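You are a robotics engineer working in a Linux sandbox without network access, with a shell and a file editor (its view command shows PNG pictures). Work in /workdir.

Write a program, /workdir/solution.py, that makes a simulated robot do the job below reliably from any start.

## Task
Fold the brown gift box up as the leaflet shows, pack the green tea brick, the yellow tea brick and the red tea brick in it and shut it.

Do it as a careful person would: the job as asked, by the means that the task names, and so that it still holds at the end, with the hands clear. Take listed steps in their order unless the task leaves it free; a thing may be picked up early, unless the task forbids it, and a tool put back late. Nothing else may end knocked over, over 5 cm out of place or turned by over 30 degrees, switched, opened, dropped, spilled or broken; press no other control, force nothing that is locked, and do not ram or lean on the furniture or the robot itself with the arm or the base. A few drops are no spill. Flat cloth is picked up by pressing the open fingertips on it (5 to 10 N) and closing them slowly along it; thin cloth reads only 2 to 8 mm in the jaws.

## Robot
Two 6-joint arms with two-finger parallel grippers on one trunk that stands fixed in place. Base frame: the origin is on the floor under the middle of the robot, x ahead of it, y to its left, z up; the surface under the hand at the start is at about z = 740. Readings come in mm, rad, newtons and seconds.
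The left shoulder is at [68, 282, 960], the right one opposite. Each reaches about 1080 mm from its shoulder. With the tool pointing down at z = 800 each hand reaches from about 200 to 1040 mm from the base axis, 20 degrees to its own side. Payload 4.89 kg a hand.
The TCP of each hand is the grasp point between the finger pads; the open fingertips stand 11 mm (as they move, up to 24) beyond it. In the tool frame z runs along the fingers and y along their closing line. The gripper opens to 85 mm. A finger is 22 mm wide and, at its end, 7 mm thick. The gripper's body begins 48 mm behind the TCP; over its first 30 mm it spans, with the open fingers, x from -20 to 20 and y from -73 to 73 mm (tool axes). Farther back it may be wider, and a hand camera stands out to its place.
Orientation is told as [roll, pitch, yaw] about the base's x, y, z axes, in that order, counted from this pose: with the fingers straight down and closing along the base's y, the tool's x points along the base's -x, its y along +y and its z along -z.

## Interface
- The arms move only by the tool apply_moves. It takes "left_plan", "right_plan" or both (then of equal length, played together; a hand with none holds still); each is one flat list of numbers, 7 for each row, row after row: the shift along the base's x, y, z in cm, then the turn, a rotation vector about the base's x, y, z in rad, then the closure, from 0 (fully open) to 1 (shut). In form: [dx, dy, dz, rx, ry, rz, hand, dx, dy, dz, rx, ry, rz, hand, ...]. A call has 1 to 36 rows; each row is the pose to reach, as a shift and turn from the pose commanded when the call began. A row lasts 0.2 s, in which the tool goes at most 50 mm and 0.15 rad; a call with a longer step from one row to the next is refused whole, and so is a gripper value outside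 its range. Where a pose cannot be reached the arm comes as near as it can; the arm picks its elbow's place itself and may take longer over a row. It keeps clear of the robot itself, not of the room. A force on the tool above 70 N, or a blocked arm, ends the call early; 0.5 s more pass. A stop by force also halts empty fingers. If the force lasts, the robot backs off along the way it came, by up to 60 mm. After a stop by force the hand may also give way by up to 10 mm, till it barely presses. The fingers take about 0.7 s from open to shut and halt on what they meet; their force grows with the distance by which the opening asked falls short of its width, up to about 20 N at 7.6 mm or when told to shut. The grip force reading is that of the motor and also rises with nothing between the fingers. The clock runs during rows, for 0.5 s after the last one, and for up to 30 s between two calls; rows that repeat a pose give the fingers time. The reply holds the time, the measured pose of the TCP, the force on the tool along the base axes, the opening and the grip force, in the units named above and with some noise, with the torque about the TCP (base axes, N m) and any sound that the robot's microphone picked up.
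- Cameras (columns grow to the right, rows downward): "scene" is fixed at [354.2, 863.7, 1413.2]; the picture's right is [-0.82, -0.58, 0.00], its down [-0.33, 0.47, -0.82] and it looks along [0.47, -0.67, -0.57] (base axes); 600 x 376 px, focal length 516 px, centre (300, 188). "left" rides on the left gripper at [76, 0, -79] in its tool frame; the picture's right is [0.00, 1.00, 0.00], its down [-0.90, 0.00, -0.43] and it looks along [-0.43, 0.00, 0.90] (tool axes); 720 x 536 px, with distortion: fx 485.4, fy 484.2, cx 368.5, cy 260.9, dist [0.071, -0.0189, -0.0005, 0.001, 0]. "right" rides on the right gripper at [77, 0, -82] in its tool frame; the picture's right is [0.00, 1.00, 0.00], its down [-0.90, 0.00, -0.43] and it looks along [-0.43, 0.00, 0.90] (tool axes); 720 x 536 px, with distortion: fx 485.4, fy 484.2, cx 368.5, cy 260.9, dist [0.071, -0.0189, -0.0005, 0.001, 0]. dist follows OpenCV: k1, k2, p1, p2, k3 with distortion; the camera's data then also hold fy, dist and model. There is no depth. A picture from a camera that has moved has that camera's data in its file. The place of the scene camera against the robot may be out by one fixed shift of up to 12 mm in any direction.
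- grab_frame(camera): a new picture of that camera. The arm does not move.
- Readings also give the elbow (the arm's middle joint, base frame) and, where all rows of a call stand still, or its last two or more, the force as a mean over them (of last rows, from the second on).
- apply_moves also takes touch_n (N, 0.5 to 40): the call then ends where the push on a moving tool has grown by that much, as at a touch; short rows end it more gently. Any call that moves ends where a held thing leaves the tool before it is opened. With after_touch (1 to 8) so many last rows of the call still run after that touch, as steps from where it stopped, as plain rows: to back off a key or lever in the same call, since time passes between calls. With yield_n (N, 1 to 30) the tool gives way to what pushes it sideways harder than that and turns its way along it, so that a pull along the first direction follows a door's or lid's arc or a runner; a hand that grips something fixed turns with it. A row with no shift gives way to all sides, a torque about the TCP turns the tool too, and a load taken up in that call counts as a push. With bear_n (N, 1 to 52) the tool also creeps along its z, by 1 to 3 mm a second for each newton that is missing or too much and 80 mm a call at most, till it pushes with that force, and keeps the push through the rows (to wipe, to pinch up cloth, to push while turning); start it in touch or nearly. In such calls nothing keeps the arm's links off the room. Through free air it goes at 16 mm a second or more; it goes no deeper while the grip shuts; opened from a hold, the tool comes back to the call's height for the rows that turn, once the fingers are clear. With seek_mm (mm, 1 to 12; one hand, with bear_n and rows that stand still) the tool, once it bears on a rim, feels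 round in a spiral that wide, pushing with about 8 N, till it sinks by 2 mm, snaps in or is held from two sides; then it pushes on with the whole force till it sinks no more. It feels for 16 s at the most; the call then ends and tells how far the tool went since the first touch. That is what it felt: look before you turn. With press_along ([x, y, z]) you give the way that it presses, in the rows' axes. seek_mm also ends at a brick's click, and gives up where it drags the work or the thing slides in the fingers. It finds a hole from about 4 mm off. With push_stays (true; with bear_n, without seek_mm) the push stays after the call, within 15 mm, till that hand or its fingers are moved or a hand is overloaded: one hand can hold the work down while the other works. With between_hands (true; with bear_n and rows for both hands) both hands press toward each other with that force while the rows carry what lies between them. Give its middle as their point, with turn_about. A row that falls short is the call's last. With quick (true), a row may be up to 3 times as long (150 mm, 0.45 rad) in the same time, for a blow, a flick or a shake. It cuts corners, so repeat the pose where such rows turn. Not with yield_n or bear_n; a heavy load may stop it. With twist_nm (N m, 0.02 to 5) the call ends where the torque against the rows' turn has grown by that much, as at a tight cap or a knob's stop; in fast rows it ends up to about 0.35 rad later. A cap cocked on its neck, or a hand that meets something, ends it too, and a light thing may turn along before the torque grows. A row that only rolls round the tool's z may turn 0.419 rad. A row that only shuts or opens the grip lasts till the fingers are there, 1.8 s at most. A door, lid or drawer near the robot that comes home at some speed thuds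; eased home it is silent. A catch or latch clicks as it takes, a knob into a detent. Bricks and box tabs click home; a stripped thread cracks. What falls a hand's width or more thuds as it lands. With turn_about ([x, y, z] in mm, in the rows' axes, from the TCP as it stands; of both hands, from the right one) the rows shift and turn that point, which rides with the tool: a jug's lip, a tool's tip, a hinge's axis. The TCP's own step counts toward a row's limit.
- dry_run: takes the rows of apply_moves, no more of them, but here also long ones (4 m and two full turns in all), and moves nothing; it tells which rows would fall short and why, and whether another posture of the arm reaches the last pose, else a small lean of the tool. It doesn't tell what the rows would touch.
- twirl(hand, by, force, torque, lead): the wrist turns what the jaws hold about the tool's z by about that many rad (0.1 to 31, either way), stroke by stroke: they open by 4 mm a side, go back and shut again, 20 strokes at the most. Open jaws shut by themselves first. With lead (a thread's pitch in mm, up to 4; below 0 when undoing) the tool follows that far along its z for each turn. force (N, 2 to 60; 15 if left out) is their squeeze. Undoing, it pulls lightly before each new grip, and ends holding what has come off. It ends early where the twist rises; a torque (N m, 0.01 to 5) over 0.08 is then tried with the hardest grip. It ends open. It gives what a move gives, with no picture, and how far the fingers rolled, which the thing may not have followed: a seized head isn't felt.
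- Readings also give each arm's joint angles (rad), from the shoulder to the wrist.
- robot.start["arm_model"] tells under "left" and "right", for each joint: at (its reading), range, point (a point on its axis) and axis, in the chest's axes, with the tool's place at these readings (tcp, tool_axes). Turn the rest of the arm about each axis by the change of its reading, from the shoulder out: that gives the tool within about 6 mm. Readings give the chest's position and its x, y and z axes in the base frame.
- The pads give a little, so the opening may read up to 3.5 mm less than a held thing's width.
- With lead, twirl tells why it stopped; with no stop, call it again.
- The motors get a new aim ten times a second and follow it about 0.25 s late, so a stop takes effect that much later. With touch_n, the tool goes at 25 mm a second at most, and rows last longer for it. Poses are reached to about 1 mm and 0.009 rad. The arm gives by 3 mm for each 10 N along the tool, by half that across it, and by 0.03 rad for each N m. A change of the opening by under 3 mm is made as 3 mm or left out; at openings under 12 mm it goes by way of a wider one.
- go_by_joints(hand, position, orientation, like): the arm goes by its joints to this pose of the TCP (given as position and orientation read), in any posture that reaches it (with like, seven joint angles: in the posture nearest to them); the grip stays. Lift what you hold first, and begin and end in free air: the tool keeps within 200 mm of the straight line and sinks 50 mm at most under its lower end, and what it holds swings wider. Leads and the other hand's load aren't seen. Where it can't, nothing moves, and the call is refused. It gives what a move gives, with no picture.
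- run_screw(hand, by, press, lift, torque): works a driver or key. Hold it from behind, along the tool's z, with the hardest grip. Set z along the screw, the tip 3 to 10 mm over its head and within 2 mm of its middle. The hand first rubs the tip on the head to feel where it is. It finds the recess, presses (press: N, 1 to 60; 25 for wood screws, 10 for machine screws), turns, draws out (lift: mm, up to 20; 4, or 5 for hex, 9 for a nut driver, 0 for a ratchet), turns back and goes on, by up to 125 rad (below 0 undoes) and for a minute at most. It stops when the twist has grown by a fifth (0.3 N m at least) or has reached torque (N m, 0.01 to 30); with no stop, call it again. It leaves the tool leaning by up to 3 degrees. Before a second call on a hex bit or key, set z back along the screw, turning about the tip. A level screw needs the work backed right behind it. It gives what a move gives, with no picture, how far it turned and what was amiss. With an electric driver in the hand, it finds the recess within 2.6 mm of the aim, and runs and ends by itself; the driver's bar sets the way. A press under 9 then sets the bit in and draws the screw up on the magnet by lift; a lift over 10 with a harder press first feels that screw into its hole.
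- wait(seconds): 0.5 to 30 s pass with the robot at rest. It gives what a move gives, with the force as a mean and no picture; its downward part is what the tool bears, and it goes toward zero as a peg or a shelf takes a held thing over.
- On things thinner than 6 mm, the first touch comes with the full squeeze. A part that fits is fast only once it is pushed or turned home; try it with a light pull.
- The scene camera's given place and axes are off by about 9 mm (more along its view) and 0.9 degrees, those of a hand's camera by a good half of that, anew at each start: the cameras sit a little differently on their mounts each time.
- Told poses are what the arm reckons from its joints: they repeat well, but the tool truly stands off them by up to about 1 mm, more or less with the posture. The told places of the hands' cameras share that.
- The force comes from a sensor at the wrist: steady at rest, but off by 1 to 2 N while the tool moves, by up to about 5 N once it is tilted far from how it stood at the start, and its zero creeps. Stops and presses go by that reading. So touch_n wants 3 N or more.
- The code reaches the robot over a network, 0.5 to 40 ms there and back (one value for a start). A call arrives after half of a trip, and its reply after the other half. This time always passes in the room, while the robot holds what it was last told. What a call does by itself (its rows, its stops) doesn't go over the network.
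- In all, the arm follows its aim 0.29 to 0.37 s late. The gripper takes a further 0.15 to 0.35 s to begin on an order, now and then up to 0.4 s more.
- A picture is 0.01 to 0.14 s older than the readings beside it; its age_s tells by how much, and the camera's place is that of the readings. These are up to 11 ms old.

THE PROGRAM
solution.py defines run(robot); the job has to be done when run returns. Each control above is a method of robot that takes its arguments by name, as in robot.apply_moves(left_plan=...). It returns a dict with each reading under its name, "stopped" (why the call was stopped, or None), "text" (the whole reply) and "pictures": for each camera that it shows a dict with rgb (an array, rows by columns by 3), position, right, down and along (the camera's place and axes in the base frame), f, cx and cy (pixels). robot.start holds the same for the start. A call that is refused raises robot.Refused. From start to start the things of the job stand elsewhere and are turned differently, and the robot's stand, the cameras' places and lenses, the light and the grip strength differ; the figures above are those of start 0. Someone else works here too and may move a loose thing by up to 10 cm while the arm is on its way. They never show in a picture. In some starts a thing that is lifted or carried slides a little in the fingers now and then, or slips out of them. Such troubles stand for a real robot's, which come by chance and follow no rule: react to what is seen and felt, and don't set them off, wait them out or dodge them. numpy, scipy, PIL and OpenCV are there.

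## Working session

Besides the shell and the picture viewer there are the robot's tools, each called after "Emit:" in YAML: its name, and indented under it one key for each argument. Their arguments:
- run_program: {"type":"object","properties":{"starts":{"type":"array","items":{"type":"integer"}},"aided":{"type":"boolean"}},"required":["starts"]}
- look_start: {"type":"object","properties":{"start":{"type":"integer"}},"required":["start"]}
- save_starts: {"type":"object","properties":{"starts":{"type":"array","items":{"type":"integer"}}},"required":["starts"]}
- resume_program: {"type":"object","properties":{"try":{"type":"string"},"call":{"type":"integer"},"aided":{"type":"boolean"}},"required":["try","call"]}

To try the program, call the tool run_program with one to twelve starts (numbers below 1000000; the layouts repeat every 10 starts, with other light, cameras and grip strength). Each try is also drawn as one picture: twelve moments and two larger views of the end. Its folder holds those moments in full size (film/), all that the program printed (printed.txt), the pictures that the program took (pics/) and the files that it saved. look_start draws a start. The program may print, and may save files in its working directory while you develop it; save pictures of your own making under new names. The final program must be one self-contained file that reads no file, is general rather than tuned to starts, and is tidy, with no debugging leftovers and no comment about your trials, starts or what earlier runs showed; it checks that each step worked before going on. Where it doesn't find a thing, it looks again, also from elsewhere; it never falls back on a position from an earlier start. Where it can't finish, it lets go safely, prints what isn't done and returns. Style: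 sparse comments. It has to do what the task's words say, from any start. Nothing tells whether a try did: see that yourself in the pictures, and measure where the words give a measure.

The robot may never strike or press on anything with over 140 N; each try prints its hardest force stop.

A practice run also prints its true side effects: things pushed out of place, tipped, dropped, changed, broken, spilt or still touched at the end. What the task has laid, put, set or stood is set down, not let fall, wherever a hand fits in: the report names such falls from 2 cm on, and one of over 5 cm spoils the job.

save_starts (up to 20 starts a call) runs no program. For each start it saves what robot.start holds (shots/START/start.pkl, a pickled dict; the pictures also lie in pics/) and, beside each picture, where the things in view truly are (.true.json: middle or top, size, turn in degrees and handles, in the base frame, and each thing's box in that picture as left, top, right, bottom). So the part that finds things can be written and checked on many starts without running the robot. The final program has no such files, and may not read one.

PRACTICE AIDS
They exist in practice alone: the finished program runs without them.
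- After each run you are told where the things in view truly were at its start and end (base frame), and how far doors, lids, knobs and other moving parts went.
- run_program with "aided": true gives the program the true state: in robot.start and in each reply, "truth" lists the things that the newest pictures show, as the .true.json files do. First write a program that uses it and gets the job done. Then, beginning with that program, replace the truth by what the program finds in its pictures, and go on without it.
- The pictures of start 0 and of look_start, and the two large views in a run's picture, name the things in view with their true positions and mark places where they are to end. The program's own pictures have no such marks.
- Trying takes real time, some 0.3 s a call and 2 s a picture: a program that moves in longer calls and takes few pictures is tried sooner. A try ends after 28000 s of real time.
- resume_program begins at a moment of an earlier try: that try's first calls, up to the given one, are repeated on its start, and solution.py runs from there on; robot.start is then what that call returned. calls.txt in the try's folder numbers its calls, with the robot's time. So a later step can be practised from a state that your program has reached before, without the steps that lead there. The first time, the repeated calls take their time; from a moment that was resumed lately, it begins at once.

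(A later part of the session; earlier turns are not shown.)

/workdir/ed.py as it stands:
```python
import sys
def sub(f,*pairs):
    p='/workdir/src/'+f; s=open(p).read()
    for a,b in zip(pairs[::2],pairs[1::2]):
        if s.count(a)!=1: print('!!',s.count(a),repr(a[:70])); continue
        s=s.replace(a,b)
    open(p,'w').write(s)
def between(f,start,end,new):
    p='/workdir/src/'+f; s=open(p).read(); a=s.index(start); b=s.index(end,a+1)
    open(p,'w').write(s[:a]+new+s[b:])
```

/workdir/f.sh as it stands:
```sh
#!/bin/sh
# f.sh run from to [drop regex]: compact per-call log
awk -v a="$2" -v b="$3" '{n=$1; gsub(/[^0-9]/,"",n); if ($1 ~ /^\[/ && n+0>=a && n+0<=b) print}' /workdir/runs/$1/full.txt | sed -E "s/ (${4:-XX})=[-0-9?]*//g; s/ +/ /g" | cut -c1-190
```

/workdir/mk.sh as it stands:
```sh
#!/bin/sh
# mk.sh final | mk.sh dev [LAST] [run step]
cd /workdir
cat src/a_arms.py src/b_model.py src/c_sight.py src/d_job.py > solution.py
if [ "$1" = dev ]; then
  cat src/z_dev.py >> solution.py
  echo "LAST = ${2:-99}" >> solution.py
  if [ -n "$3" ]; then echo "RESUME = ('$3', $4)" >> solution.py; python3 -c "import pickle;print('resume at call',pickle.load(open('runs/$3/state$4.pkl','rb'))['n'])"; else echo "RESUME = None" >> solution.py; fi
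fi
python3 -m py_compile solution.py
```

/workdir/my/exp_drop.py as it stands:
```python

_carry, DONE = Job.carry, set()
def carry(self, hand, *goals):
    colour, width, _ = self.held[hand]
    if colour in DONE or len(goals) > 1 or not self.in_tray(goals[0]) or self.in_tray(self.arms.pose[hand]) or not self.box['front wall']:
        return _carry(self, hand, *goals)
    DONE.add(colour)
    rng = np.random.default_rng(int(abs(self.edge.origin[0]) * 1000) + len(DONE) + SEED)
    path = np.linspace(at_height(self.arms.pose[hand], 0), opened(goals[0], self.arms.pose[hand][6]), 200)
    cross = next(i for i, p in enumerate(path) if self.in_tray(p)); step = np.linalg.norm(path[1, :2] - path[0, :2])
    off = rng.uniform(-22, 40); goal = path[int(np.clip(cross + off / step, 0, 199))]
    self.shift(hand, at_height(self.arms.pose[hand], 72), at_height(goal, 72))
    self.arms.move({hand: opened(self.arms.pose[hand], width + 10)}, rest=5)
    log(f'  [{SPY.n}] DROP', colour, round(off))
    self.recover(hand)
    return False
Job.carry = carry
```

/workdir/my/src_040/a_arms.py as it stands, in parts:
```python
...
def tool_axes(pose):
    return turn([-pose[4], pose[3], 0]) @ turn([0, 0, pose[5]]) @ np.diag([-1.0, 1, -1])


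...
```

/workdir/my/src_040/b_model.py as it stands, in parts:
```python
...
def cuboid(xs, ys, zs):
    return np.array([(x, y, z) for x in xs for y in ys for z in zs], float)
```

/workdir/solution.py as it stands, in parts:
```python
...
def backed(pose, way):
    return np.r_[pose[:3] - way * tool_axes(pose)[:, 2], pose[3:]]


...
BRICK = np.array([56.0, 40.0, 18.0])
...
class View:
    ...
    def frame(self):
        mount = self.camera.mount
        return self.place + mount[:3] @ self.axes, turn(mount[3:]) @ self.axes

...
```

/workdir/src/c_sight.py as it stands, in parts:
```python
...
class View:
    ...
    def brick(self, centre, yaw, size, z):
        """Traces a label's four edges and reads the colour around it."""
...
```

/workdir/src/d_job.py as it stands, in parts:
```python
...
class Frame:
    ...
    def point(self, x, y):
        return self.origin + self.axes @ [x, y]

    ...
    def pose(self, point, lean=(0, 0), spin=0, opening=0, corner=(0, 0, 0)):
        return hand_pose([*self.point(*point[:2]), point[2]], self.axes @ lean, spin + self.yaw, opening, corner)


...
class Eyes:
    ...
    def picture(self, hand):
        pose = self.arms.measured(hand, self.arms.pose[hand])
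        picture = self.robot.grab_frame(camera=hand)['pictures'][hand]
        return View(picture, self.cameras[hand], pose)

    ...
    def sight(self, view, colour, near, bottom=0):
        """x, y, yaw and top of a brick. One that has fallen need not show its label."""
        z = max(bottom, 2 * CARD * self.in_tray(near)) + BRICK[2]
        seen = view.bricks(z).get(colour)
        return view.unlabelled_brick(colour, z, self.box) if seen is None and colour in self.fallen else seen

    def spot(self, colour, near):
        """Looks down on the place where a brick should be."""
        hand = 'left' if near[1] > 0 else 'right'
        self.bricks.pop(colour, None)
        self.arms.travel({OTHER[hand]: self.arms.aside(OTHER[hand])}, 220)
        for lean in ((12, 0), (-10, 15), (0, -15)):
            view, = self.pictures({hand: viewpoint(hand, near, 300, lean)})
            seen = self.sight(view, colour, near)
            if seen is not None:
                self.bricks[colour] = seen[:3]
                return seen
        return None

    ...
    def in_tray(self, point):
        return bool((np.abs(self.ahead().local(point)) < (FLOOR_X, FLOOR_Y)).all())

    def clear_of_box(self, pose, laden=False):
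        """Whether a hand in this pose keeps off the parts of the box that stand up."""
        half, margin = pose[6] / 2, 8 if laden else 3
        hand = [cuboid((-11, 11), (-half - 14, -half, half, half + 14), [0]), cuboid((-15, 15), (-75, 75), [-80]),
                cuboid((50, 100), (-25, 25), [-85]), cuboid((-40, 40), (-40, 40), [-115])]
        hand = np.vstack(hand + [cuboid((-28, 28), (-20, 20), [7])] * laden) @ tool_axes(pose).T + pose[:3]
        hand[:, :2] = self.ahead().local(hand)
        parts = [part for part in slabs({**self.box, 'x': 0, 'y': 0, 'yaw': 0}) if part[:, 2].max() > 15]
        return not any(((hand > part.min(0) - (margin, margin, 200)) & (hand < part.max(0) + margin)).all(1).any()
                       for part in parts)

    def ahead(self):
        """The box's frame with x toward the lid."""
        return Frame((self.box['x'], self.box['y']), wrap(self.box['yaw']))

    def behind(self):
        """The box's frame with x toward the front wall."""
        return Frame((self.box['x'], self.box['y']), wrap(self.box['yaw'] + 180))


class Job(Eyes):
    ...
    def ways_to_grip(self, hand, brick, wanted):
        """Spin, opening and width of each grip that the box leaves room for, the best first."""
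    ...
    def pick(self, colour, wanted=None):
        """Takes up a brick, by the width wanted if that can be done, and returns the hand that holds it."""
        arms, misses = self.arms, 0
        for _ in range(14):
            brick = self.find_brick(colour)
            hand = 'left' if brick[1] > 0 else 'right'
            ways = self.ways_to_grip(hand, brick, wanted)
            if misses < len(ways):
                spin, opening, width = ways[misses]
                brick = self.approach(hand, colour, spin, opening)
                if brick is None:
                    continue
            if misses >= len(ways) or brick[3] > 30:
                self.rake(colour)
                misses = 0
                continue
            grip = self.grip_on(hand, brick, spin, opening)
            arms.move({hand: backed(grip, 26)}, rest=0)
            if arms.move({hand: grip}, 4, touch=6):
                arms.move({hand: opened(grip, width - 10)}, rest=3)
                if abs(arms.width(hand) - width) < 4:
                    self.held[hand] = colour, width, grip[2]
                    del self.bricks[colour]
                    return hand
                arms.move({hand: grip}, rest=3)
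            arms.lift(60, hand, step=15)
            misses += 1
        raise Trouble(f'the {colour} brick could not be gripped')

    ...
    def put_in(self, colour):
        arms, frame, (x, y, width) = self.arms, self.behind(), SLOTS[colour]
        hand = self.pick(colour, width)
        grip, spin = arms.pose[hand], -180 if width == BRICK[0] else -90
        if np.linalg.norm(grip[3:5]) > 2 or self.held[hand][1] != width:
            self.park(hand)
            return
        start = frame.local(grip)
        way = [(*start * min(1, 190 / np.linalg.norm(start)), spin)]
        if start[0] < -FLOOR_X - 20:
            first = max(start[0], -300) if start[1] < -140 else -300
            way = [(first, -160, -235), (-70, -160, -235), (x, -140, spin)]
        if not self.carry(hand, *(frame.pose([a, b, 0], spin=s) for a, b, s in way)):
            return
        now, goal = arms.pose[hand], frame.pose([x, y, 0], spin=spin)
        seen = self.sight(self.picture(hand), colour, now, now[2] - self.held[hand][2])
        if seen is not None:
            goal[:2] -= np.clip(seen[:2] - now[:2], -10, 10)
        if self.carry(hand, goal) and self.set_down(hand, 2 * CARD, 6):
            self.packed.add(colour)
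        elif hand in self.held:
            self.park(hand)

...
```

```bash
cd /workdir && sh f.sh 042_start27 218 262 'BW|FW|IW|LBE|LFE|LW|LID|FL|RBE|RFE|RW|WT' | cut -c1-150; grep -n "fit" runs/042_start27/log.txt | cut -c1-170
```

```text
[218] r:[ 27 -48 74] F[ 0.4 0.1 -0.7] w55.9 box[ 0 -1] -0 LS=90 RS=90
[219] r:[ 27 -47 72] F[ 0.8 -0. -0.3] w66.1 box[ 0 -1] -0 LS=90 RS=90
 [219] DROP green 39
 [219] >recover right
[220] r:[ 27 -47 72] F[ 0.3 -0. -0.3] w61.9 box[ 0 -1] -0 LS=90 RS=90
 [220] >spot green [726.5 27.8]
[221] r:[-400 82 260] F[ 0.7 -0. -0.2] box[ 0 -1] -0 LS=90? RS=90?
[222] l:[ 27 -88 184] F[-0.3 0.9 -0.5] box[ 0 -1] -0 LS=90 RS=90?
 [223] bricks z21 green[726.3 25.7 1.5 26.5] err[-0.7 -0.3 0.5 5.5] 
[224] l:[ 72 104 265] F[ 1.5 -1. -0.4] r:[-151 106 265] F[ 0.4 0.7 -0.9] box[ 0 -1] -0 LS=90? RS=90
 [226] fit q1.00 [679.4 0.2 -89.6] err[-0.6 0.2 0.4]
 [226] fit q1.00 [679.4 0.2 -89.6] err[-0.6 0.2 0.4] | LS=90? RS=90
 [226] >put_in green
[227] l:[ 25 -48 127] F[-0.3 0.4 0.3] w66.9 r:[-399 83 260] F[ 0.5 1. -0.9] box[ 0 -1] -0 LS=90 RS=90
 [228] bricks z21 green[726.2 24.2 1.5 22.9] err[-0.8 -1.8 0.5 1.9] 
[229] l:[ 24 -47 41] F[0.8 1.4 2.9] w66.9 box[ 1 -5] -0 LS=90 RS=90
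 [230] bricks z21 green[729.5 24.7 1.3 20.8] err[-0.5 -1.3 0.3 -0.2] 
[231] l:[ 24 -52 39] F[ 0.2 -0.2 9.9] w68.4 box[ 1 -5] -0 LS=90 RS=90
 [232] STOP stopped in row 3 (left hand): the force on the tool changed by as much as was asked; the commanded pose now li
[232] l:[ 24 -52 39] F[-0.8 1.2 1.5] w68.0 box[ 1 -1] -0 1 LS=92 RS=90
[233] l:[ 24 -51 60] F[ 0.4 0.4 -0.8] w66.5 box[ 1 -4] -1 LS=92 RS=90
 [233] >rake green
 [233] >spot green [729.5 24.7]
[234] r:[-399 83 260] F[ 0.5 0.6 -0.5] box[ 1 -4] -1 LS=92 RS=90
[235] l:[ 24 -90 183] F[ 0. 0.5 -0.2] box[ 1 -4] -1 LS=92 RS=90?
 [236] bricks z21 green[728.9 26.2 1. 26.2] err[-0.1 -0.8 0. 5.2] 
[237] l:[ 25 -50 68] F[0.3 0.4 0. ] r:[-399 83 260] F[ 0.4 0.6 -0.2] box[ 1 -4] -1 LS=92 RS=90
 [238] STOP stopped in row 19 (left hand): the force on the tool changed by as much as was asked; the commanded pose now l
[238] l:[ 25 -50 22] F[-0.5 0. 0.7] box[ 1 -4] -1 LS=92 RS=90
[239] l:[ 0 39 22] F[ 1.3 -1.2 3.5] box[ 1 -4] -1 LS=92 RS=90
[240] l:[-1 39 90] F[ 0. 0.7 -0.8] box[ 1 -4] -1 LS=92 RS=90
 [240] >spot green [639.4 -1.1]
[241] l:[401 76 260] F[-0.4 -0.1 -0.6] box[ 1 -4] -1 LS=92? RS=90?
[242] r:[ -1 0 184] F[0.5 0.1 0.1] box[ 1 -4] -1 LS=92 RS=90
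 [243] bricks z21 green[639.7 0.3 1.1 27.8] err[-0.3 0.3 0.1 6.8] 
[244] l:[ 0 39 126] F[-0.1 0.4 0. ] w79.4 r:[-400 83 260] F[ 0.4 0.1 -0.4] box[ 1 -4] -1 LS=92 RS=90
 [245] bricks z21 green[640.2 -2.2 1.1 22.4] err[ 0.2 -2.2 0.1 1.4] 
[246] l:[-2 39 44] F[ 0.4 2.9 11.4] w82.5 box[ 1 -4] -1 LS=92 RS=92
 [247] bricks z21 green[640.4 -2.1 1.1 20.9] err[ 0.4 -2.1 0.1 -0.1] 
[248] l:[-2 39 38] F[0.1 4.6 9.5] w83.2 box[ 2 -17] -0 LS=92 RS=92
 [249] STOP stopped in row 4 (left hand): the force on the tool changed by as much as was asked; the commanded pose now li
[249] l:[-3 38 35] F[ 0.7 -0.9 3.8] w82.1 box[ 1 -23] -1 LS=92 RS=92
[250] l:[-2 39 58] F[-0.3 0.7 -1.1] w80.6 box[ 2 -19] -1 LS=92 RS=92
[251] l:[401 76 260] F[-0.1 0.2 -0.6] r:[ -1 39 127] F[-0.1 0.8 -0.1] w63.5 box[ 2 -19] -1 LS=92? RS=92
 [252] bricks z21 green[654.5 1. 0.8 24.8] err[-0.5 1. -0.2 3.8] 
[253] r:[ 1 24 39] F[ 0.1 0.4 -0.6] w63.5 box[ 2 -19] -1 LS=92 RS=92
 [254] bricks z21 green[654.7 1.1 0.9 22.8] err[-0.3 1.1 -0.1 1.8] 
[255] r:[ 1 24 33] F[ 0.7 0.5 -0.5] w63.5 box[ 2 -19] -1 LS=92 RS=92
[256] r:[ 1 24 6] F[ 0.3 0.4 -0.7] w63.5 box[ 2 -19] -1 LS=92 RS=92
[257] r:[ 1 25 8] F[ 1. -0. -0.9] w39.9 box[ 2 -19] -1 LS=92 RS=92
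 [257] >park right
[258] r:[-370 -22 176] F[ 1.1 0.5 -1.2] w39.9 box[ 2 -19] -1 LS=92 RS=92
[259] r:[-370 -23 35] F[ 0.2 0.3 -0.6] w39.9 box[ 2 -19] -1 LS=92 RS=92
[260] r:[-370 -22 7] F[ 0.9 0.7 -0.6] w39.9 box[ 2 -19] -1 LS=92 RS=92
[261] r:[-370 -23 7] F[0.7 0.3 0.1] w60.0 box[ 2 -19] -1 LS=92 RS=92
[262] r:[-370 -22 70] F[ 0.5 0.2 -1.5] w60.0 box[ 2 -19] -1 LS=92 RS=92
6:  [226] fit q1.00 [679.4   0.2 -89.6] err[-0.6  0.2  0.4] BW=44 FL=58 | BW=46 FW=89 IW=94 LBE=89? LFE=90? LW=90 LS=90? FL=58 RBE=89 RFE=90 RW=91 RS=90 WT=85
15:  [265] fit q1.00 [696.6   1.5 -90.3] err[-1.4 -0.5  0.7] BW=43 FL=58 | BW=44 FW=89 IW=94 LBE=89? LFE=90? LW=90 LS=92? FL=58 RBE=89 RFE=90 RW=91 RS=92 WT=85
17:  [285] fit q0.99 [696.5   1.5 -90.3] err[-1.5 -0.5  0.7] BW=43 FL=57 | BW=44 FW=89 IW=94 LBE=89? LFE=90? LW=90 LS=92? FL=58 RBE=89 RFE=90 RW=91 RS=92 WT=85
23:  [308] fit q0.97 [696.7   1.5 -90.3] err[-1.3 -0.5  0.7] BW=43 FL=57 | BW=44 FW=89 IW=94 LBE=89? LFE=90? LW=90 LS=92? FL=58 RBE=89 RFE=90 RW=91 RS=92 WT=85
28:  [327] fit q0.99 [696.5   1.7 -90.4] err[-1.5 -0.3  0.6] BW=43 FL=57 | BW=44 FW=89 IW=94 LBE=89? LFE=90? LW=90 LS=92? FL=58 RBE=89 RFE=90 RW=91 RS=92 WT=85
35:  [348] fit q0.96 [696.9   1.3 -90.4] err[-1.1  0.3  0.6] BW=43 FL=58 | BW=44 FW=89 IW=94 LBE=89? LFE=90? LW=90 LS=92? FL=58 RBE=89 RFE=90 RW=91 RS=92 WT=85
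41:  [365] fit q1.00 [696.7   1.4 -90.4] err[-1.3  0.4  0.6] BW=43 FL=57 | BW=44 FW=89 IW=94 LBE=89? LFE=90? LW=90 LS=92? FL=58 RBE=89 RFE=90 RW=91 RS=92 WT=85
47:  [384] fit q1.00 [696.5   1.6 -90.3] err[-1.5  0.6  0.7] BW=43 FL=58 | BW=44 FW=89 IW=94 LBE=89? LFE=90? LW=90 LS=92? FL=58 RBE=89 RFE=90 RW=91 RS=92 WT=85
51:  [408] fit q1.00 [698.1   4.8 -90.4] err[-0.9 -0.2  0.6] BW=85 LID=94 | BW=87 FW=89 IW=94 LBE=90? LFE=90? LW=89 LS=92? LID=93 FL=87 RBE=90 RFE=90 RW=90 RS=92 WT=85
```

```bash
cd /workdir && cat t4.py | head -40; python3 - <<'EOF'
from ed import *
between('d_job.py','        half, margin = pose[6] / 2','        hand[:, :2] = self.ahead()','''        half, margin = pose[6] / 2, 8 if laden else 3
        hand = [lattice((-11, 11), (half, half + 14), 0), lattice((-11, 11), (-half - 14, -half), 0), HAND_BODY]
        hand = np.vstack(hand + [lattice((-20, 20), (-20, 20), 7)] * laden) @ tool_axes(pose).T + pose[:3]
''')
sub('b_model.py','''for y in ys for z in zs], float)
''','''for y in ys for z in zs], float)


def lattice(xs, ys, z):
    return cuboid(*(np.linspace(a, b, int((b - a) / 8) + 2) for a, b in (xs, ys)), [z])


# The undersides of the gripper's body, the camera and the wrist, in the tool's axes from the fingertips.
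HAND_BODY = np.vstack([lattice((-15, 15), (-75, 75), -80), lattice((50, 100), (-25, 25), -85),
                       lattice((-40, 40), (-40, 40), -115)])
''')
sub('d_job.py',
"lattice((-20, 20), (-20, 20), 7)] * laden","lattice((-28, 28), (-20, 20), 7)] * laden",
"        hand = 'left' if near[1] > 0 else 'right'\n","        hand = self.hand_for(near)\n",
"            hand = 'left' if brick[1] > 0 else 'right'\n            ways","            hand = self.hand_for(brick)\n            ways",
"        hand = 'left' if brick[1] > 0 else 'right'\n        finger","        hand = self.hand_for(brick)\n        finger",
"    def clear_of_box(","""    def hand_for(self, point):
        return 'left' if point[1] > 0 or self.in_tray(point) else 'right'

    def clear_of_box(""")
EOF
sh mk.sh final
```

```text
import numpy as np, solution as S
np.set_printoptions(precision=0,suppress=True)
class A: pass
for edge in (576,625,675,730):
  for hand,start in (('right',(edge+130,-370,7,0,0,90,46)),('right',(edge+200,-410,7,0,0,-90,46)),('right',(edge+200,-410,7,0,0,0,46)),('left',(edge+150,370,7,0,0,0,30)),('left',(edge+62,356,7,0,0,41,30))):
   for x,y,w in S.SLOTS[:3]:
    J=S.Job.__new__(S.Job); J.box={**S.FLAT,'x':edge+105,'y':0,'yaw':-90,'left side':90,'right side':90,'front wall':90,'wall top':85,'inner wall':94,'back wall':47,'lid':1,'flap':60,'left wing':91,'right wing':91,**{e:89 for e in S.EARS}}
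    J.arms=A(); J.arms.pose={hand:np.array(start,float)}; J.arms.pose[hand][6]=w-10; zs=[]
    def shift(h,*p): zs.append((int(p[-1][2]),int(S.eased(h,p[-1])[3]))); J.arms.pose[h]=S.eased(h,p[-1]); return True
    J.shift=shift; f=J.behind(); spin=-180 if w==56 else -90; st=f.local(J.arms.pose[hand])
    way=[(-300,-160,-235),(-70,-160,-235),(x,-140,spin)] if st[0]<-280 else [(*st*min(1,190/np.linalg.norm(st)),spin)]
    J.carry(hand,*(f.pose([a,b,0],spin=s) for a,b,s in way+[(x,y,spin)]))
    if start[5] in(90,0) : print(edge,hand,start[5],(x,y),zs)
```

```bash
cd /workdir && sed -i 's/S.SLOTS\[:3\]/S.SLOTS.values()/' t4.py && time python3 t4.py; cat > t7.py <<'EOF'
import numpy as np, solution as S
class A: pass
J=S.Job.__new__(S.Job); J.box={**S.FLAT,'x':700,'y':0,'yaw':-90,'left side':90,'right side':90,'front wall':90,'wall top':85,'inner wall':94,'back wall':47,'lid':1,'flap':60,'left wing':91,'right wing':91,**{e:89 for e in S.EARS}}
f=J.behind()
for p in ((-1,40),(-1,44),(24,-26),(-28,-26),(24,-48),(110,0),(0,-130),(-28,-160),(-200,-160),(-260,0)):
    print(p,[''.join(f'{int(w[2])}/{int(w[1]-w[2])} ' for w in J.ways_to_grip(J.hand_for(f.point(*p)),np.r_[f.point(*p),yaw],56)) for yaw in (0,20,45,70,90)])
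EOF
python3 t7.py
```

```text
576 right 90 (24, -26) [(35, 0), (35, 0), (35, 0), (72, 0)]
576 right 90 (-28, -26) [(35, 0), (35, 0), (35, 0), (72, 0)]
576 right 90 (-1, 40) [(35, 0), (35, 0), (35, 0), (72, 0)]
576 right 0 (24, -26) [(35, 0), (35, 0), (35, 0), (72, 0)]
576 right 0 (-28, -26) [(35, 0), (35, 0), (35, 0), (72, 0)]
576 right 0 (-1, 40) [(35, 0), (35, 0), (35, 0), (72, 0)]
576 left 0 (24, -26) [(35, 0), (72, 0)]
576 left 0 (-28, -26) [(35, 0), (72, 0)]
576 left 0 (-1, 40) [(35, 0), (72, 0)]
625 right 90 (24, -26) [(35, 0), (35, 0), (35, -6), (72, 0)]
625 right 90 (-28, -26) [(35, 0), (35, 0), (35, 0), (72, 0)]
625 right 90 (-1, 40) [(35, 0), (35, 0), (35, -3), (72, 0)]
625 right 0 (24, -26) [(35, 0), (35, 0), (35, -6), (72, 0)]
625 right 0 (-28, -26) [(35, 0), (35, 0), (35, 0), (72, 0)]
625 right 0 (-1, 40) [(35, 0), (35, 0), (35, -3), (72, 0)]
625 left 0 (24, -26) [(35, 0), (72, 0)]
625 left 0 (-28, -26) [(35, 0), (72, 0)]
625 left 0 (-1, 40) [(35, 0), (72, 0)]
675 right 90 (24, -26) [(35, 0), (35, -12), (35, -18), (72, 0)]
675 right 90 (-28, -26) [(35, 0), (35, -12), (35, -12), (72, 0)]
675 right 90 (-1, 40) [(35, 0), (35, -12), (72, -15), (72, 0)]
675 right 0 (24, -26) [(35, 0), (35, -12), (35, -18), (72, 0)]
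675 right 0 (-28, -26) [(35, 0), (35, -12), (35, -12), (72, 0)]
675 right 0 (-1, 40) [(35, 0), (35, -12), (72, -15), (72, 0)]
675 left 0 (24, -26) [(35, 0), (72, 0)]
675 left 0 (-28, -26) [(35, 0), (72, 0)]
675 left 0 (-1, 40) [(35, 0), (72, 0)]
730 right 90 (24, -26) [(35, -9), (175, -27), (72, -30), (72, -6)]
730 right 90 (-28, -26) [(35, -9), (175, -27), (72, -24), (72, 0)]
730 right 90 (-1, 40) [(35, -9), (175, -27), (175, -30), (175, 0)]
730 right 0 (24, -26) [(35, -9), (175, -27), (72, -30), (72, -6)]
730 right 0 (-28, -26) [(35, -9), (175, -27), (72, -24), (72, 0)]
730 right 0 (-1, 40) [(35, -9), (175, -27), (175, -30), (175, 0)]
730 left 0 (24, -26) [(35, 0), (72, 0)]
730 left 0 (-28, -26) [(35, 0), (72, -6)]
730 left 0 (-1, 40) [(35, 0), (72, 0)]
(-1, 40) ['40/24 ', '40/24 ', '56/10 56/10 40/24 40/24 ', '56/10 40/10 ', '56/10 40/10 ']
(-1, 44) ['40/24 ', '40/24 ', '40/10 40/10 ', '56/10 ', '56/10 ']
(24, -26) ['56/24 56/24 ', '56/10 56/10 ', '', '40/24 40/24 ', '40/24 40/24 ']
(-28, -26) ['56/24 ', '56/24 ', '', '40/24 ', '40/24 ']
(24, -48) ['', '', '', '', '']
(110, 0) ['56/24 56/24 40/10 ', '56/24 56/24 40/10 ', '56/10 56/10 40/24 40/24 ', '40/24 40/24 ', '40/24 40/24 ']
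(0, -130) ['40/24 ', '40/24 ', '40/10 40/10 ', '56/24 ', '56/24 40/10 40/10 ']
(-28, -160) ['56/24 56/24 40/24 ', '56/24 56/24 40/24 ', '56/24 56/24 40/24 ', '56/24 40/24 40/24 ', '56/24 40/24 40/24 ']
(-200, -160) ['56/24 56/24 ', '56/24 56/24 40/24 ', '56/24 40/24 40/24 ', '40/24 40/24 ', '40/24 40/24 ']
(-260, 0) ['56/24 40/24 ', '56/24 40/24 ', '56/24 40/24 ', '56/24 40/24 ', '56/24 40/24 ']
real	0m7.437s
user	0m7.427s
sys	0m0.076s
```

```bash
cd /workdir && python3 - <<'EOF'
from ed import *
sub('d_job.py',
'''        now, goal = arms.pose[hand], frame.pose([x, y, 0], spin=spin)
        seen = self.sight(self.picture(hand), colour, now, now[2] - self.held[hand][2])
        if seen is not None:
            goal[:2] -= np.clip(seen[:2] - now[:2], -10, 10)
''','''        top, goal = backed(arms.pose[hand], BRICK[2] - self.held[hand][2]), frame.pose([x, y, 0], spin=spin)
        seen = self.sight(self.picture(hand), colour, top, top[2] - BRICK[2])
        if seen is not None:
            goal[:2] -= np.clip(seen[:2] - top[:2], -10, 10)
''')
EOF
sh mk.sh dev; cat my/exp_drop.py >> solution.py; echo "SEED = 0" >> solution.py
```

```text
(no output)
```

Emit:
run_program:
  starts: [21,25,26,29,30,33]
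  aided: true

```text
start 21: the program ran to its end; ended at 895 s after 312 calls; force stops 0; side effects: tea brick yellow was dropped, not set down; tea brick was let fall 6 cm into its place; picture: runs/043_start21/film.png
truly, at the start (base frame, mm): brown gift box middle [766.0, -71.0, 741.0], turned -62.0 degrees; tea brick middle [890.0, -291.0, 749.0], turned 43.0 degrees; brown gift box inside top [768.0, -70.0, 743.0], turned -62.0 degrees; tea brick middle [1066.0, -199.0, 749.0], turned -117.0 degrees; tea brick middle [855.0, 220.0, 749.0], turned 92.0 degrees; brown gift box inner wall middle [644.0, -135.0, 741.0], turned to -0.0 degrees (shut 90.0, open 0.0); brown gift box right front ear middle [739.0, -209.0, 741.0], turned to -0.0 degrees (shut 90.0, open 0.0); brown gift box wall top middle [667.0, -124.0, 741.0], turned to -0.0 degrees (shut 90.0, open 0.0); brown gift box front wall middle [690.0, -111.0, 741.0], turned to -0.0 degrees (shut 90.0, open 0.0); brown gift box right side middle [817.0, -167.0, 741.0], turned to 0.0 degrees (shut 90.0, open 0.0); brown gift box left front ear middle [636.0, -16.0, 741.0], turned to -0.0 degrees (shut 90.0, open 0.0); brown gift box left side middle [715.0, 26.0, 741.0], turned to 0.0 degrees (shut 90.0, open 0.0); brown gift box left back ear middle [791.0, 66.0, 741.0], turned to 0.0 degrees (shut 90.0, open 0.0); brown gift box right back ear middle [893.0, -126.0, 741.0], turned to 0.0 degrees (shut 90.0, open 0.0); brown gift box back wall middle [843.0, -30.0, 741.0], turned to -0.0 degrees (shut 90.0, open 0.0)
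truly, at the end (base frame, mm): brown gift box middle [730.0, 0.0, 741.0], turned -180.0 degrees; tea brick middle [757.0, 24.0, 752.0], turned -179.0 degrees; brown gift box inside top [730.0, -1.0, 743.0], turned -180.0 degrees; tea brick middle [879.0, -29.0, 749.0], turned 0.0 degrees; tea brick middle [856.0, 370.0, 749.0], turned 90.0 degrees; brown gift box left side middle [817.0, 1.0, 764.0], turned to 89.9 degrees (shut 90.0, open 0.0); brown gift box left back ear middle [792.0, -61.0, 764.0], turned to 87.8 degrees (shut 90.0, open 0.0); brown gift box wall top middle [730.0, 62.0, 787.0], turned to 83.3 degrees (shut 90.0, open 0.0); brown gift box inner wall middle [730.0, 58.0, 765.0], turned to 95.7 degrees (shut 90.0, open 0.0); brown gift box front wall middle [730.0, 65.0, 764.0], turned to 89.4 degrees (shut 90.0, open 0.0); brown gift box left lid wing middle [813.0, -126.0, 830.0], turned to 89.1 degrees (shut 90.0, open 0.0); brown gift box back wall middle [731.0, -80.0, 758.0], turned to 45.5 degrees (shut 90.0, open 0.0); brown gift box lid middle [731.0, -136.0, 816.0], turned to 0.5 degrees (shut 90.0, open 0.0); brown gift box right back ear middle [670.0, -61.0, 764.0], turned to 88.3 degrees (shut 90.0, open 0.0); brown gift box right side middle [644.0, 0.0, 764.0], turned to 89.9 degrees (shut 90.0, open 0.0); brown gift box lid flap middle [731.0, -172.0, 876.0], turned to 59.9 degrees (shut 90.0, open 0.0)
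truly, parts that move: brown gift box inner wall turns from 90 (shut) to 0 (open) degrees: -0 at the start, -0 to 109.2 on the way, 95.7 at the end; brown gift box right front ear turns from 90 (shut) to 0 (open) degrees: -0 at the start, -43.9 to 139.4 on the way, 89.6 at the end; brown gift box wall top turns from 90 (shut) to 0 (open) degrees: -0 at the start, -0 to 98 on the way, 83.3 at the end; brown gift box front wall turns from 90 (shut) to 0 (open) degrees: -0 at the start, -0.1 to 91.9 on the way, 89.4 at the end; brown gift box right side turns from 90 (shut) to 0 (open) degrees: 0 at the start, 0 to 150.2 on the way, 89.9 at the end; brown gift box left front ear turns from 90 (shut) to 0 (open) degrees: -0 at the start, -35 to 139.4 on the way, 89.6 at the end; brown gift box left side turns from 90 (shut) to 0 (open) degrees: 0 at the start, 0 to 148.1 on the way, 89.9 at the end; brown gift box left back ear turns from 90 (shut) to 0 (open) degrees: 0 at the start, -34.9 to 147.6 on the way, 87.8 at the end

start 25: the program ran to its end; ended at 911 s after 331 calls; force stops 0; side effects: none; picture: runs/043_start25/film.png
truly, at the start (base frame, mm): brown gift box middle [783.0, 4.0, 741.0], turned -89.0 degrees; tea brick middle [670.0, -258.0, 749.0], turned 114.0 degrees; brown gift box inside top [785.0, 4.0, 743.0], turned -89.0 degrees; tea brick middle [838.0, -243.0, 749.0], turned 85.0 degrees; tea brick middle [839.0, 238.0, 749.0], turned -21.0 degrees; brown gift box left front ear middle [692.0, 111.0, 741.0], turned to -0.0 degrees (shut 90.0, open 0.0); brown gift box right front ear middle [696.0, -107.0, 741.0], turned to -0.0 degrees (shut 90.0, open 0.0); brown gift box right side middle [785.0, -105.0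, 741.0], turned to 0.0 degrees (shut 90.0, open 0.0); brown gift box left side middle [781.0, 113.0, 741.0], turned to 0.0 degrees (shut 90.0, open 0.0); brown gift box inner wall middle [645.0, 1.0, 741.0], turned to 0.0 degrees (shut 90.0, open 0.0); brown gift box wall top middle [670.0, 2.0, 741.0], turned to -0.0 degrees (shut 90.0, open 0.0); brown gift box right back ear middle [871.0, -103.0, 741.0], turned to 0.0 degrees (shut 90.0, open 0.0); brown gift box front wall middle [696.0, 2.0, 741.0], turned to -0.0 degrees (shut 90.0, open 0.0); brown gift box left back ear middle [867.0, 114.0, 741.0], turned to 0.0 degrees (shut 90.0, open 0.0)
truly, at the end (base frame, mm): brown gift box middle [668.0, 72.0, 741.0], turned 0.0 degrees; tea brick middle [611.0, 46.0, 752.0], turned 180.0 degrees; brown gift box inside top [668.0, 74.0, 743.0], turned 0.0 degrees; tea brick middle [804.0, -371.0, 749.0], turned 90.0 degrees; tea brick middle [808.0, 369.0, 749.0], turned 0.0 degrees; brown gift box left lid wing middle [587.0, 208.0, 823.0], turned to 89.9 degrees (shut 90.0, open 0.0); brown gift box left side middle [581.0, 72.0, 764.0], turned to 89.9 degrees (shut 90.0, open 0.0); brown gift box left back ear middle [607.0, 134.0, 764.0], turned to 87.9 degrees (shut 90.0, open 0.0); brown gift box left front ear middle [610.0, 11.0, 764.0], turned to 89.6 degrees (shut 90.0, open 0.0); brown gift box lid flap middle [669.0, 258.0, 864.0], turned to 58.9 degrees (shut 90.0, open 0.0); brown gift box wall top middle [668.0, 11.0, 787.0], turned to 85.2 degrees (shut 90.0, open 0.0); brown gift box lid middle [669.0, 216.0, 809.0], turned to -0.9 degrees (shut 90.0, open 0.0); brown gift box inner wall middle [668.0, 15.0, 765.0], turned to 93.8 degrees (shut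 90.0, open 0.0); brown gift box front wall middle [668.0, 7.0, 764.0], turned to 89.4 degrees (shut 90.0, open 0.0); brown gift box back wall middle [669.0, 153.0, 756.0], turned to 40.6 degrees (shut 90.0, open 0.0); brown gift box right back ear middle [729.0, 133.0, 764.0], turned to 88.3 degrees (shut 90.0, open 0.0)
truly, parts that move: brown gift box left front ear turns from 90 (shut) to 0 (open) degrees: -0 at the start, -43.8 to 141.5 on the way, 89.6 at the end; brown gift box right front ear turns from 90 (shut) to 0 (open) degrees: -0 at the start, -39.3 to 139.3 on the way, 89.6 at the end; brown gift box right side turns from 90 (shut) to 0 (open) degrees: 0 at the start, 0 to 149.1 on the way, 89.9 at the end; brown gift box left side turns from 90 (shut) to 0 (open) degrees: 0 at the start, 0 to 150.2 on the way, 89.9 at the end; brown gift box inner wall turns from 90 (shut) to 0 (open) degrees: 0 at the start, 0 to 109 on the way, 93.8 at the end; brown gift box wall top turns from 90 (shut) to 0 (open) degrees: -0 at the start, -0 to 98.1 on the way, 85.2 at the end; brown gift box right back ear turns from 90 (shut) to 0 (open) degrees: 0 at the start, -39.3 to 149.1 on the way, 88.3 at the end; brown gift box front wall turns from 90 (shut) to 0 (open) degrees: -0 at the start, -0.1 to 91.4 on the way, 89.4 at the end

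start 26: the program ran to its end; ended at 1079 s after 429 calls; force stops 0; side effects: gift box on the floor; tea brick green on the floor; tea brick yellow on the floor; picture: runs/043_start26/film.png
truly, at the start (base frame, mm): brown gift box middle [846.0, 55.0, 741.0], turned 59.0 degrees; tea brick middle [735.0, -181.0, 749.0], turned -124.0 degrees; brown gift box inside top [845.0, 56.0, 743.0], turned 59.0 degrees; tea brick middle [932.0, -279.0, 749.0], turned 35.0 degrees; tea brick middle [912.0, 314.0, 749.0], turned 12.0 degrees; brown gift box right lid wing middle [752.0, 229.0, 741.0], turned to 0.0 degrees (shut 90.0, open 0.0); brown gift box lid flap middle [637.0, 183.0, 741.0], turned to -0.0 degrees (shut 90.0, open 0.0); brown gift box lid middle [703.0, 143.0, 741.0], turned to -0.0 degrees (shut 90.0, open 0.0); brown gift box right back ear middle [829.0, 193.0, 741.0], turned to 0.0 degrees (shut 90.0, open 0.0); brown gift box back wall middle [772.0, 101.0, 741.0], turned to -0.0 degrees (shut 90.0, open 0.0); brown gift box left lid wing middle [649.0, 60.0, 741.0], turned to 0.0 degrees (shut 90.0, open 0.0); brown gift box right side middle [903.0, 149.0, 741.0], turned to -0.0 degrees (shut 90.0, open 0.0); brown gift box left back ear middle [716.0, 7.0, 741.0], turned to 0.0 degrees (shut 90.0, open 0.0); brown gift box left side middle [789.0, -38.0, 741.0], turned to 0.0 degrees (shut 90.0, open 0.0); brown gift box left front ear middle [865.0, -84.0, 741.0], turned to -0.0 degrees (shut 90.0, open 0.0); brown gift box right front ear middle [979.0, 102.0, 741.0], turned to -0.0 degrees (shut 90.0, open 0.0)
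truly, at the end (base frame, mm): brown gift box middle [661.0, -17.0, 1.0], turned -120.0 degrees; tea brick middle [543.0, -92.0, 20.0], turned -49.0 degrees; brown gift box inside top [662.0, -18.0, 3.0], turned -120.0 degrees; tea brick middle [510.0, -51.0, 9.0], turned 91.0 degrees; tea brick middle [905.0, 370.0, 749.0], turned 0.0 degrees
truly, parts that move: brown gift box right lid wing turns from 90 (shut) to 0 (open) degrees: 0 at the start, 0 to 150 on the way, 89.5 at the end; brown gift box lid flap turns from 90 (shut) to 0 (open) degrees: -0 at the start, -0 to 98.9 on the way, 57.8 at the end; brown gift box lid turns from 90 (shut) to 0 (open) degrees: -0 at the start, -1.3 to 12.1 on the way, -0.1 at the end; brown gift box right back ear turns from 90 (shut) to 0 (open) degrees: 0 at the start, -35.8 to 150.4 on the way, 89.2 at the end; brown gift box back wall turns from 90 (shut) to 0 (open) degrees: -0 at the start, -0.3 to 90.2 on the way, 42.8 at the end; brown gift box left lid wing turns from 90 (shut) to 0 (open) degrees: 0 at the start, 0 to 147.5 on the way, 88 at the end; brown gift box right side turns from 90 (shut) to 0 (open) degrees: -0 at the start, -0 to 148.3 on the way, 88.9 at the end; brown gift box left back ear turns from 90 (shut) to 0 (open) degrees: 0 at the start, -44.2 to 148.3 on the way, 87.6 at the end

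start 29: the program ran to its end; ended at 1040 s after 384 calls; force stops 0; side effects: tea brick yellow is still touched; picture: runs/043_start29/film.png
truly, at the start (base frame, mm): brown gift box middle [735.0, 63.0, 741.0], turned -81.0 degrees; tea brick middle [749.0, -157.0, 749.0], turned -157.0 degrees; brown gift box inside top [737.0, 64.0, 743.0], turned -81.0 degrees; tea brick middle [831.0, -337.0, 749.0], turned -20.0 degrees; tea brick middle [761.0, 317.0, 749.0], turned 127.0 degrees; brown gift box left front ear middle [630.0, 157.0, 741.0], turned to -0.0 degrees (shut 90.0, open 0.0); brown gift box inner wall middle [599.0, 41.0, 741.0], turned to -0.0 degrees (shut 90.0, open 0.0); brown gift box wall top middle [624.0, 46.0, 741.0], turned to -0.0 degrees (shut 90.0, open 0.0); brown gift box front wall middle [650.0, 50.0, 741.0], turned to -0.0 degrees (shut 90.0, open 0.0); brown gift box left side middle [718.0, 171.0, 741.0], turned to 0.0 degrees (shut 90.0, open 0.0); brown gift box right front ear middle [665.0, -58.0, 741.0], turned to -0.0 degrees (shut 90.0, open 0.0); brown gift box left back ear middle [803.0, 185.0, 741.0], turned to 0.0 degrees (shut 90.0, open 0.0)
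truly, at the end (base frame, mm): brown gift box middle [666.0, 6.0, 741.0], turned 177.0 degrees; tea brick middle [693.0, 36.0, 752.0], turned 169.0 degrees; brown gift box inside top [666.0, 4.0, 743.0], turned 177.0 degrees; tea brick middle [632.0, 4.0, 752.0], turned -1.0 degrees; tea brick middle [765.0, 371.0, 749.0], turned 90.0 degrees; brown gift box right side middle [580.0, 11.0, 764.0], turned to 89.9 degrees (shut 90.0, open 0.0); brown gift box right back ear middle [602.0, -52.0, 764.0], turned to 89.2 degrees (shut 90.0, open 0.0); brown gift box inner wall middle [670.0, 63.0, 765.0], turned to 95.2 degrees (shut 90.0, open 0.0); brown gift box right front ear middle [612.0, 70.0, 764.0], turned to 89.6 degrees (shut 90.0, open 0.0); brown gift box wall top middle [670.0, 67.0, 787.0], turned to 83.9 degrees (shut 90.0, open 0.0); brown gift box front wall middle [670.0, 70.0, 764.0], turned to 89.4 degrees (shut 90.0, open 0.0); brown gift box back wall middle [662.0, -74.0, 758.0], turned to 45.4 degrees (shut 90.0, open 0.0); brown gift box left back ear middle [724.0, -60.0, 764.0], turned to 86.9 degrees (shut 90.0, open 0.0); brown gift box left side middle [753.0, 1.0, 764.0], turned to 89.4 degrees (shut 90.0, open 0.0); brown gift box lid middle [658.0, -131.0, 816.0], turned to 0.5 degrees (shut 90.0, open 0.0); brown gift box right lid wing middle [577.0, -116.0, 829.0], turned to 88.9 degrees (shut 90.0, open 0.0)
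truly, parts that move: brown gift box left front ear turns from 90 (shut) to 0 (open) degrees: -0 at the start, -45.1 to 143 on the way, 89.6 at the end; brown gift box inner wall turns from 90 (shut) to 0 (open) degrees: -0 at the start, -0 to 110 on the way, 95.2 at the end; brown gift box wall top turns from 90 (shut) to 0 (open) degrees: -0 at the start, -0 to 97.3 on the way, 83.9 at the end; brown gift box front wall turns from 90 (shut) to 0 (open) degrees: -0 at the start, -0.1 to 92.2 on the way, 89.4 at the end; brown gift box left side turns from 90 (shut) to 0 (open) degrees: 0 at the start, 0 to 150.6 on the way, 89.4 at the end; brown gift box right front ear turns from 90 (shut) to 0 (open) degrees: -0 at the start, -36.6 to 141.1 on the way, 89.6 at the end; brown gift box left back ear turns from 90 (shut) to 0 (open) degrees: 0 at the start, -45.1 to 146.9 on the way, 86.9 at the end; brown gift box right side turns from 90 (shut) to 0 (open) degrees: 0 at the start, 0 to 148.4 on the way, 89.9 at the end

start 30: the program ran to its end; ended at 848 s after 292 calls; force stops 0; side effects: gift box left side is still touched; tea brick green is still touched; picture: runs/043_start30/film.png
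truly, at the start (base frame, mm): brown gift box middle [776.0, 100.0, 741.0], turned -113.0 degrees; tea brick middle [710.0, -158.0, 749.0], turned -48.0 degrees; brown gift box inside top [778.0, 99.0, 743.0], turned -113.0 degrees; tea brick middle [834.0, -204.0, 749.0], turned 38.0 degrees; tea brick middle [638.0, 356.0, 749.0], turned 41.0 degrees; brown gift box left front ear middle [737.0, 235.0, 741.0], turned to -0.0 degrees (shut 90.0, open 0.0); brown gift box right front ear middle [651.0, 35.0, 741.0], turned to -0.0 degrees (shut 90.0, open 0.0); brown gift box inner wall middle [649.0, 154.0, 741.0], turned to 0.0 degrees (shut 90.0, open 0.0); brown gift box wall top middle [673.0, 144.0, 741.0], turned to -0.0 degrees (shut 90.0, open 0.0); brown gift box right side middle [733.0, 0.0, 741.0], turned to 0.0 degrees (shut 90.0, open 0.0); brown gift box front wall middle [696.0, 134.0, 741.0], turned to -0.0 degrees (shut 90.0, open 0.0); brown gift box left side middle [819.0, 200.0, 741.0], turned to 0.0 degrees (shut 90.0, open 0.0); brown gift box right back ear middle [813.0, -34.0, 741.0], turned to 0.0 degrees (shut 90.0, open 0.0); brown gift box left back ear middle [898.0, 166.0, 741.0], turned to 0.0 degrees (shut 90.0, open 0.0); brown gift box right lid wing middle [895.0, -58.0, 741.0], turned to 0.0 degrees (shut 90.0, open 0.0); brown gift box back wall middle [856.0, 66.0, 741.0], turned to -0.0 degrees (shut 90.0, open 0.0)
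truly, at the end (base frame, mm): brown gift box middle [666.0, 96.0, 811.0], turned 73.0 degrees; tea brick middle [675.0, 34.0, 821.0], turned 73.0 degrees; brown gift box left front ear middle [708.0, 23.0, 833.0], turned to 89.6 degrees (shut 90.0, open 0.0); brown gift box left side middle [641.0, 13.0, 833.0], turned to 89.9 degrees (shut 90.0, open 0.0); brown gift box inner wall middle [721.0, 79.0, 835.0], turned to 94.7 degrees (shut 90.0, open 0.0); brown gift box front wall middle [728.0, 77.0, 834.0], turned to 89.4 degrees (shut 90.0, open 0.0); brown gift box wall top middle [725.0, 78.0, 856.0], turned to 84.3 degrees (shut 90.0, open 0.0); brown gift box left back ear middle [589.0, 55.0, 833.0], turned to 87.0 degrees (shut 90.0, open 0.0); brown gift box back wall middle [589.0, 119.0, 827.0], turned to 43.2 degrees (shut 90.0, open 0.0); brown gift box right side middle [691.0, 179.0, 834.0], turned to 89.9 degrees (shut 90.0, open 0.0); brown gift box left lid wing middle [517.0, 55.0, 896.0], turned to 90.0 degrees (shut 90.0, open 0.0); brown gift box lid middle [532.0, 136.0, 882.0], turned to -0.3 degrees (shut 90.0, open 0.0); brown gift box right lid wing middle [565.0, 212.0, 897.0], turned to 90.8 degrees (shut 90.0, open 0.0); brown gift box lid flap middle [495.0, 147.0, 940.0], turned to 60.2 degrees (shut 90.0, open 0.0)
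truly, parts that move: brown gift box left front ear turns from 90 (shut) to 0 (open) degrees: -0 at the start, -47.4 to 140.7 on the way, 89.6 at the end; brown gift box right front ear turns from 90 (shut) to 0 (open) degrees: -0 at the start, -42.4 to 140.6 on the way, 89.6 at the end; brown gift box inner wall turns from 90 (shut) to 0 (open) degrees: 0 at the start, 0 to 109.2 on the way, 94.7 at the end; brown gift box wall top turns from 90 (shut) to 0 (open) degrees: -0 at the start, -0 to 98.1 on the way, 84.3 at the end; brown gift box right side turns from 90 (shut) to 0 (open) degrees: 0 at the start, 0 to 149.9 on the way, 89.9 at the end; brown gift box front wall turns from 90 (shut) to 0 (open) degrees: -0 at the start, -0.2 to 91.6 on the way, 89.4 at the end; brown gift box left side turns from 90 (shut) to 0 (open) degrees: 0 at the start, 0 to 151.2 on the way, 89.9 at the end; brown gift box right back ear turns from 90 (shut) to 0 (open) degrees: 0 at the start, -42.4 to 150.1 on the way, 88.8 at the end

start 33: the program ran to its end; ended at 1094 s after 401 calls; force stops 0; side effects: none; picture: runs/043_start33/film.png
truly, at the start (base frame, mm): brown gift box middle [765.0, -35.0, 741.0], turned -103.0 degrees; tea brick middle [724.0, -254.0, 749.0], turned 126.0 degrees; brown gift box inside top [767.0, -35.0, 743.0], turned -103.0 degrees; tea brick middle [1018.0, -207.0, 749.0], turned -94.0 degrees; tea brick middle [838.0, 320.0, 749.0], turned 35.0 degrees; brown gift box left front ear middle [702.0, 91.0, 741.0], turned to -0.0 degrees (shut 90.0, open 0.0); brown gift box inner wall middle [631.0, -4.0, 741.0], turned to -0.0 degrees (shut 90.0, open 0.0); brown gift box wall top middle [655.0, -10.0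, 741.0], turned to -0.0 degrees (shut 90.0, open 0.0); brown gift box front wall middle [681.0, -16.0, 741.0], turned to -0.0 degrees (shut 90.0, open 0.0); brown gift box left side middle [789.0, 72.0, 741.0], turned to 0.0 degrees (shut 90.0, open 0.0); brown gift box right side middle [741.0, -141.0, 741.0], turned to 0.0 degrees (shut 90.0, open 0.0); brown gift box right front ear middle [654.0, -121.0, 741.0], turned to -0.0 degrees (shut 90.0, open 0.0); brown gift box right back ear middle [826.0, -160.0, 741.0], turned to 0.0 degrees (shut 90.0, open 0.0); brown gift box left back ear middle [873.0, 53.0, 741.0], turned to 0.0 degrees (shut 90.0, open 0.0); brown gift box right lid wing middle [911.0, -168.0, 741.0], turned to 0.0 degrees (shut 90.0, open 0.0)
truly, at the end (base frame, mm): brown gift box middle [731.0, 3.0, 741.0], turned 180.0 degrees; brown gift box right back ear middle [670.0, -57.0, 764.0], turned to 89.4 degrees (shut 90.0, open 0.0); brown gift box right front ear middle [673.0, 64.0, 764.0], turned to 89.6 degrees (shut 90.0, open 0.0); brown gift box right lid wing middle [649.0, -1.0, 770.0], turned to 89.3 degrees (shut 90.0, open 0.0); brown gift box right side middle [645.0, 4.0, 764.0], turned to 89.9 degrees (shut 90.0, open 0.0); brown gift box wall top middle [731.0, 64.0, 787.0], turned to 84.7 degrees (shut 90.0, open 0.0); brown gift box lid flap middle [731.0, 56.0, 769.0], turned to 86.8 degrees (shut 90.0, open 0.0); brown gift box lid middle [731.0, -4.0, 787.0], turned to 92.6 degrees (shut 90.0, open 0.0); brown gift box front wall middle [731.0, 68.0, 764.0], turned to 89.4 degrees (shut 90.0, open 0.0); brown gift box back wall middle [731.0, -62.0, 764.0], turned to 87.1 degrees (shut 90.0, open 0.0); brown gift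 box inner wall middle [731.0, 60.0, 765.0], turned to 94.4 degrees (shut 90.0, open 0.0); brown gift box left side middle [818.0, 3.0, 764.0], turned to 89.9 degrees (shut 90.0, open 0.0)
truly, parts that move: brown gift box left front ear turns from 90 (shut) to 0 (open) degrees: -0 at the start, -39.2 to 140.2 on the way, 89.6 at the end; brown gift box inner wall turns from 90 (shut) to 0 (open) degrees: -0 at the start, -0 to 108.2 on the way, 94.4 at the end; brown gift box wall top turns from 90 (shut) to 0 (open) degrees: -0 at the start, -0 to 98.2 on the way, 84.7 at the end; brown gift box front wall turns from 90 (shut) to 0 (open) degrees: -0 at the start, -0 to 91.9 on the way, 89.4 at the end; brown gift box left side turns from 90 (shut) to 0 (open) degrees: 0 at the start, 0 to 149.1 on the way, 89.9 at the end; brown gift box right side turns from 90 (shut) to 0 (open) degrees: 0 at the start, 0 to 149.1 on the way, 89.9 at the end; brown gift box right front ear turns from 90 (shut) to 0 (open) degrees: -0 at the start, -39.2 to 140.3 on the way, 89.6 at the end; brown gift box right back ear turns from 90 (shut) to 0 (open) degrees: 0 at the start, -39.1 to 148.8 on the way, 89.4 at the end
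```

```bash
cd /workdir; for d in runs/043_*; do echo "## $d"; grep -E "STOP|TEXT|FAILED|END|MOVED|DROP|>rake|>park|>recover" $d/log.txt | grep -v click | sed -E 's/stopped in row [0-9]+ //; s/; the commanded.*//; s/the force on the tool changed by as much as was asked/touch/' | tr -s ' ' | tr '\n' ';' | cut -c1-1500; echo; done
```

```text
## runs/043_start21
 [31] >park right; [42] >park right; [43] STOP (right hand): the held thing left the tool; [43] >recover right; [54] >park right; [65] >park left; [244] DROP green -13; [244] >recover right; [259] >park left; [299] DROP yellow -2; [299] >recover right; [312] TEXT ['right hand out of reach, approached as far as the arm can: row 5 (row 5: joint 3 at its end (1 is at the shoulder); short by 8.0 mm and 0.122 rad)'];FAILED 312 Trouble('a pose was out of reach') move:157 < approach:792 < pick:804 < put_in:1267 < g:1465;

## runs/043_start25
 [35] >park right; [46] >park right; [57] >park left; [236] DROP green 32; [236] >recover right;FAILED 331 Trouble('the box is not in the shape that it should have') look:711 < look:1438 < pack:1294 < run:1486;

## runs/043_start26
 [31] >park right; [42] >park right; [53] >park left; [259] DROP green 8; [259] >recover right; [298] DROP yellow 31; [298] >recover right; [385] TEXT ['heard: thud'];FAILED 429 Trouble('the green brick was not found') find_brick:694 < <lambda>:1293 < pack:1293 < run:1486;

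## runs/043_start29
 [31] >park right; [42] >park left; [222] DROP green 2; [222] >recover right; [305] DROP yellow 22; [305] >recover right; [316] >rake yellow; [321] STOP (left hand): touch; [335] >rake yellow; [340] STOP (left hand): touch; [367] >rake yellow; [372] STOP (left hand): touch; [384] >park left;FAILED 384 Trouble('there is no room to put a brick aside') park:917 < g:1465 < put_in:1270 < g:1465 < pack:1293;

## runs/043_start30
 [35] >park right; [46] >park right; [226] DROP green 34; [226] >recover right; [292] TEXT ['left hand out of reach, approached as far as the arm can: row 9 (row 9: joint 6 at its end (1 is at the shoulder); short by 1.0 mm and 0.07 rad)'];FAILED 292 Trouble('a pose was out of reach') move:157 < shift:851 < carry:872 < carry:1498 < put_in:1277;

## runs/043_start33
 [35] >park right; [46] >park right; [225] DROP green -6; [225] >recover right; [240] >park left; [302] DROP yellow 11; [302] >recover right; [339] DROP red -18; [339] >recover left; [351] >rake red; [356] STOP (left hand): touch;END 401 1041s BW=87 FW=89 IW=94 LBE=89? LFE=90 LW=89? LS=90? LID=93 FL=87 RBE=89 RFE=90 RW=89 RS=90 WT=85;
```

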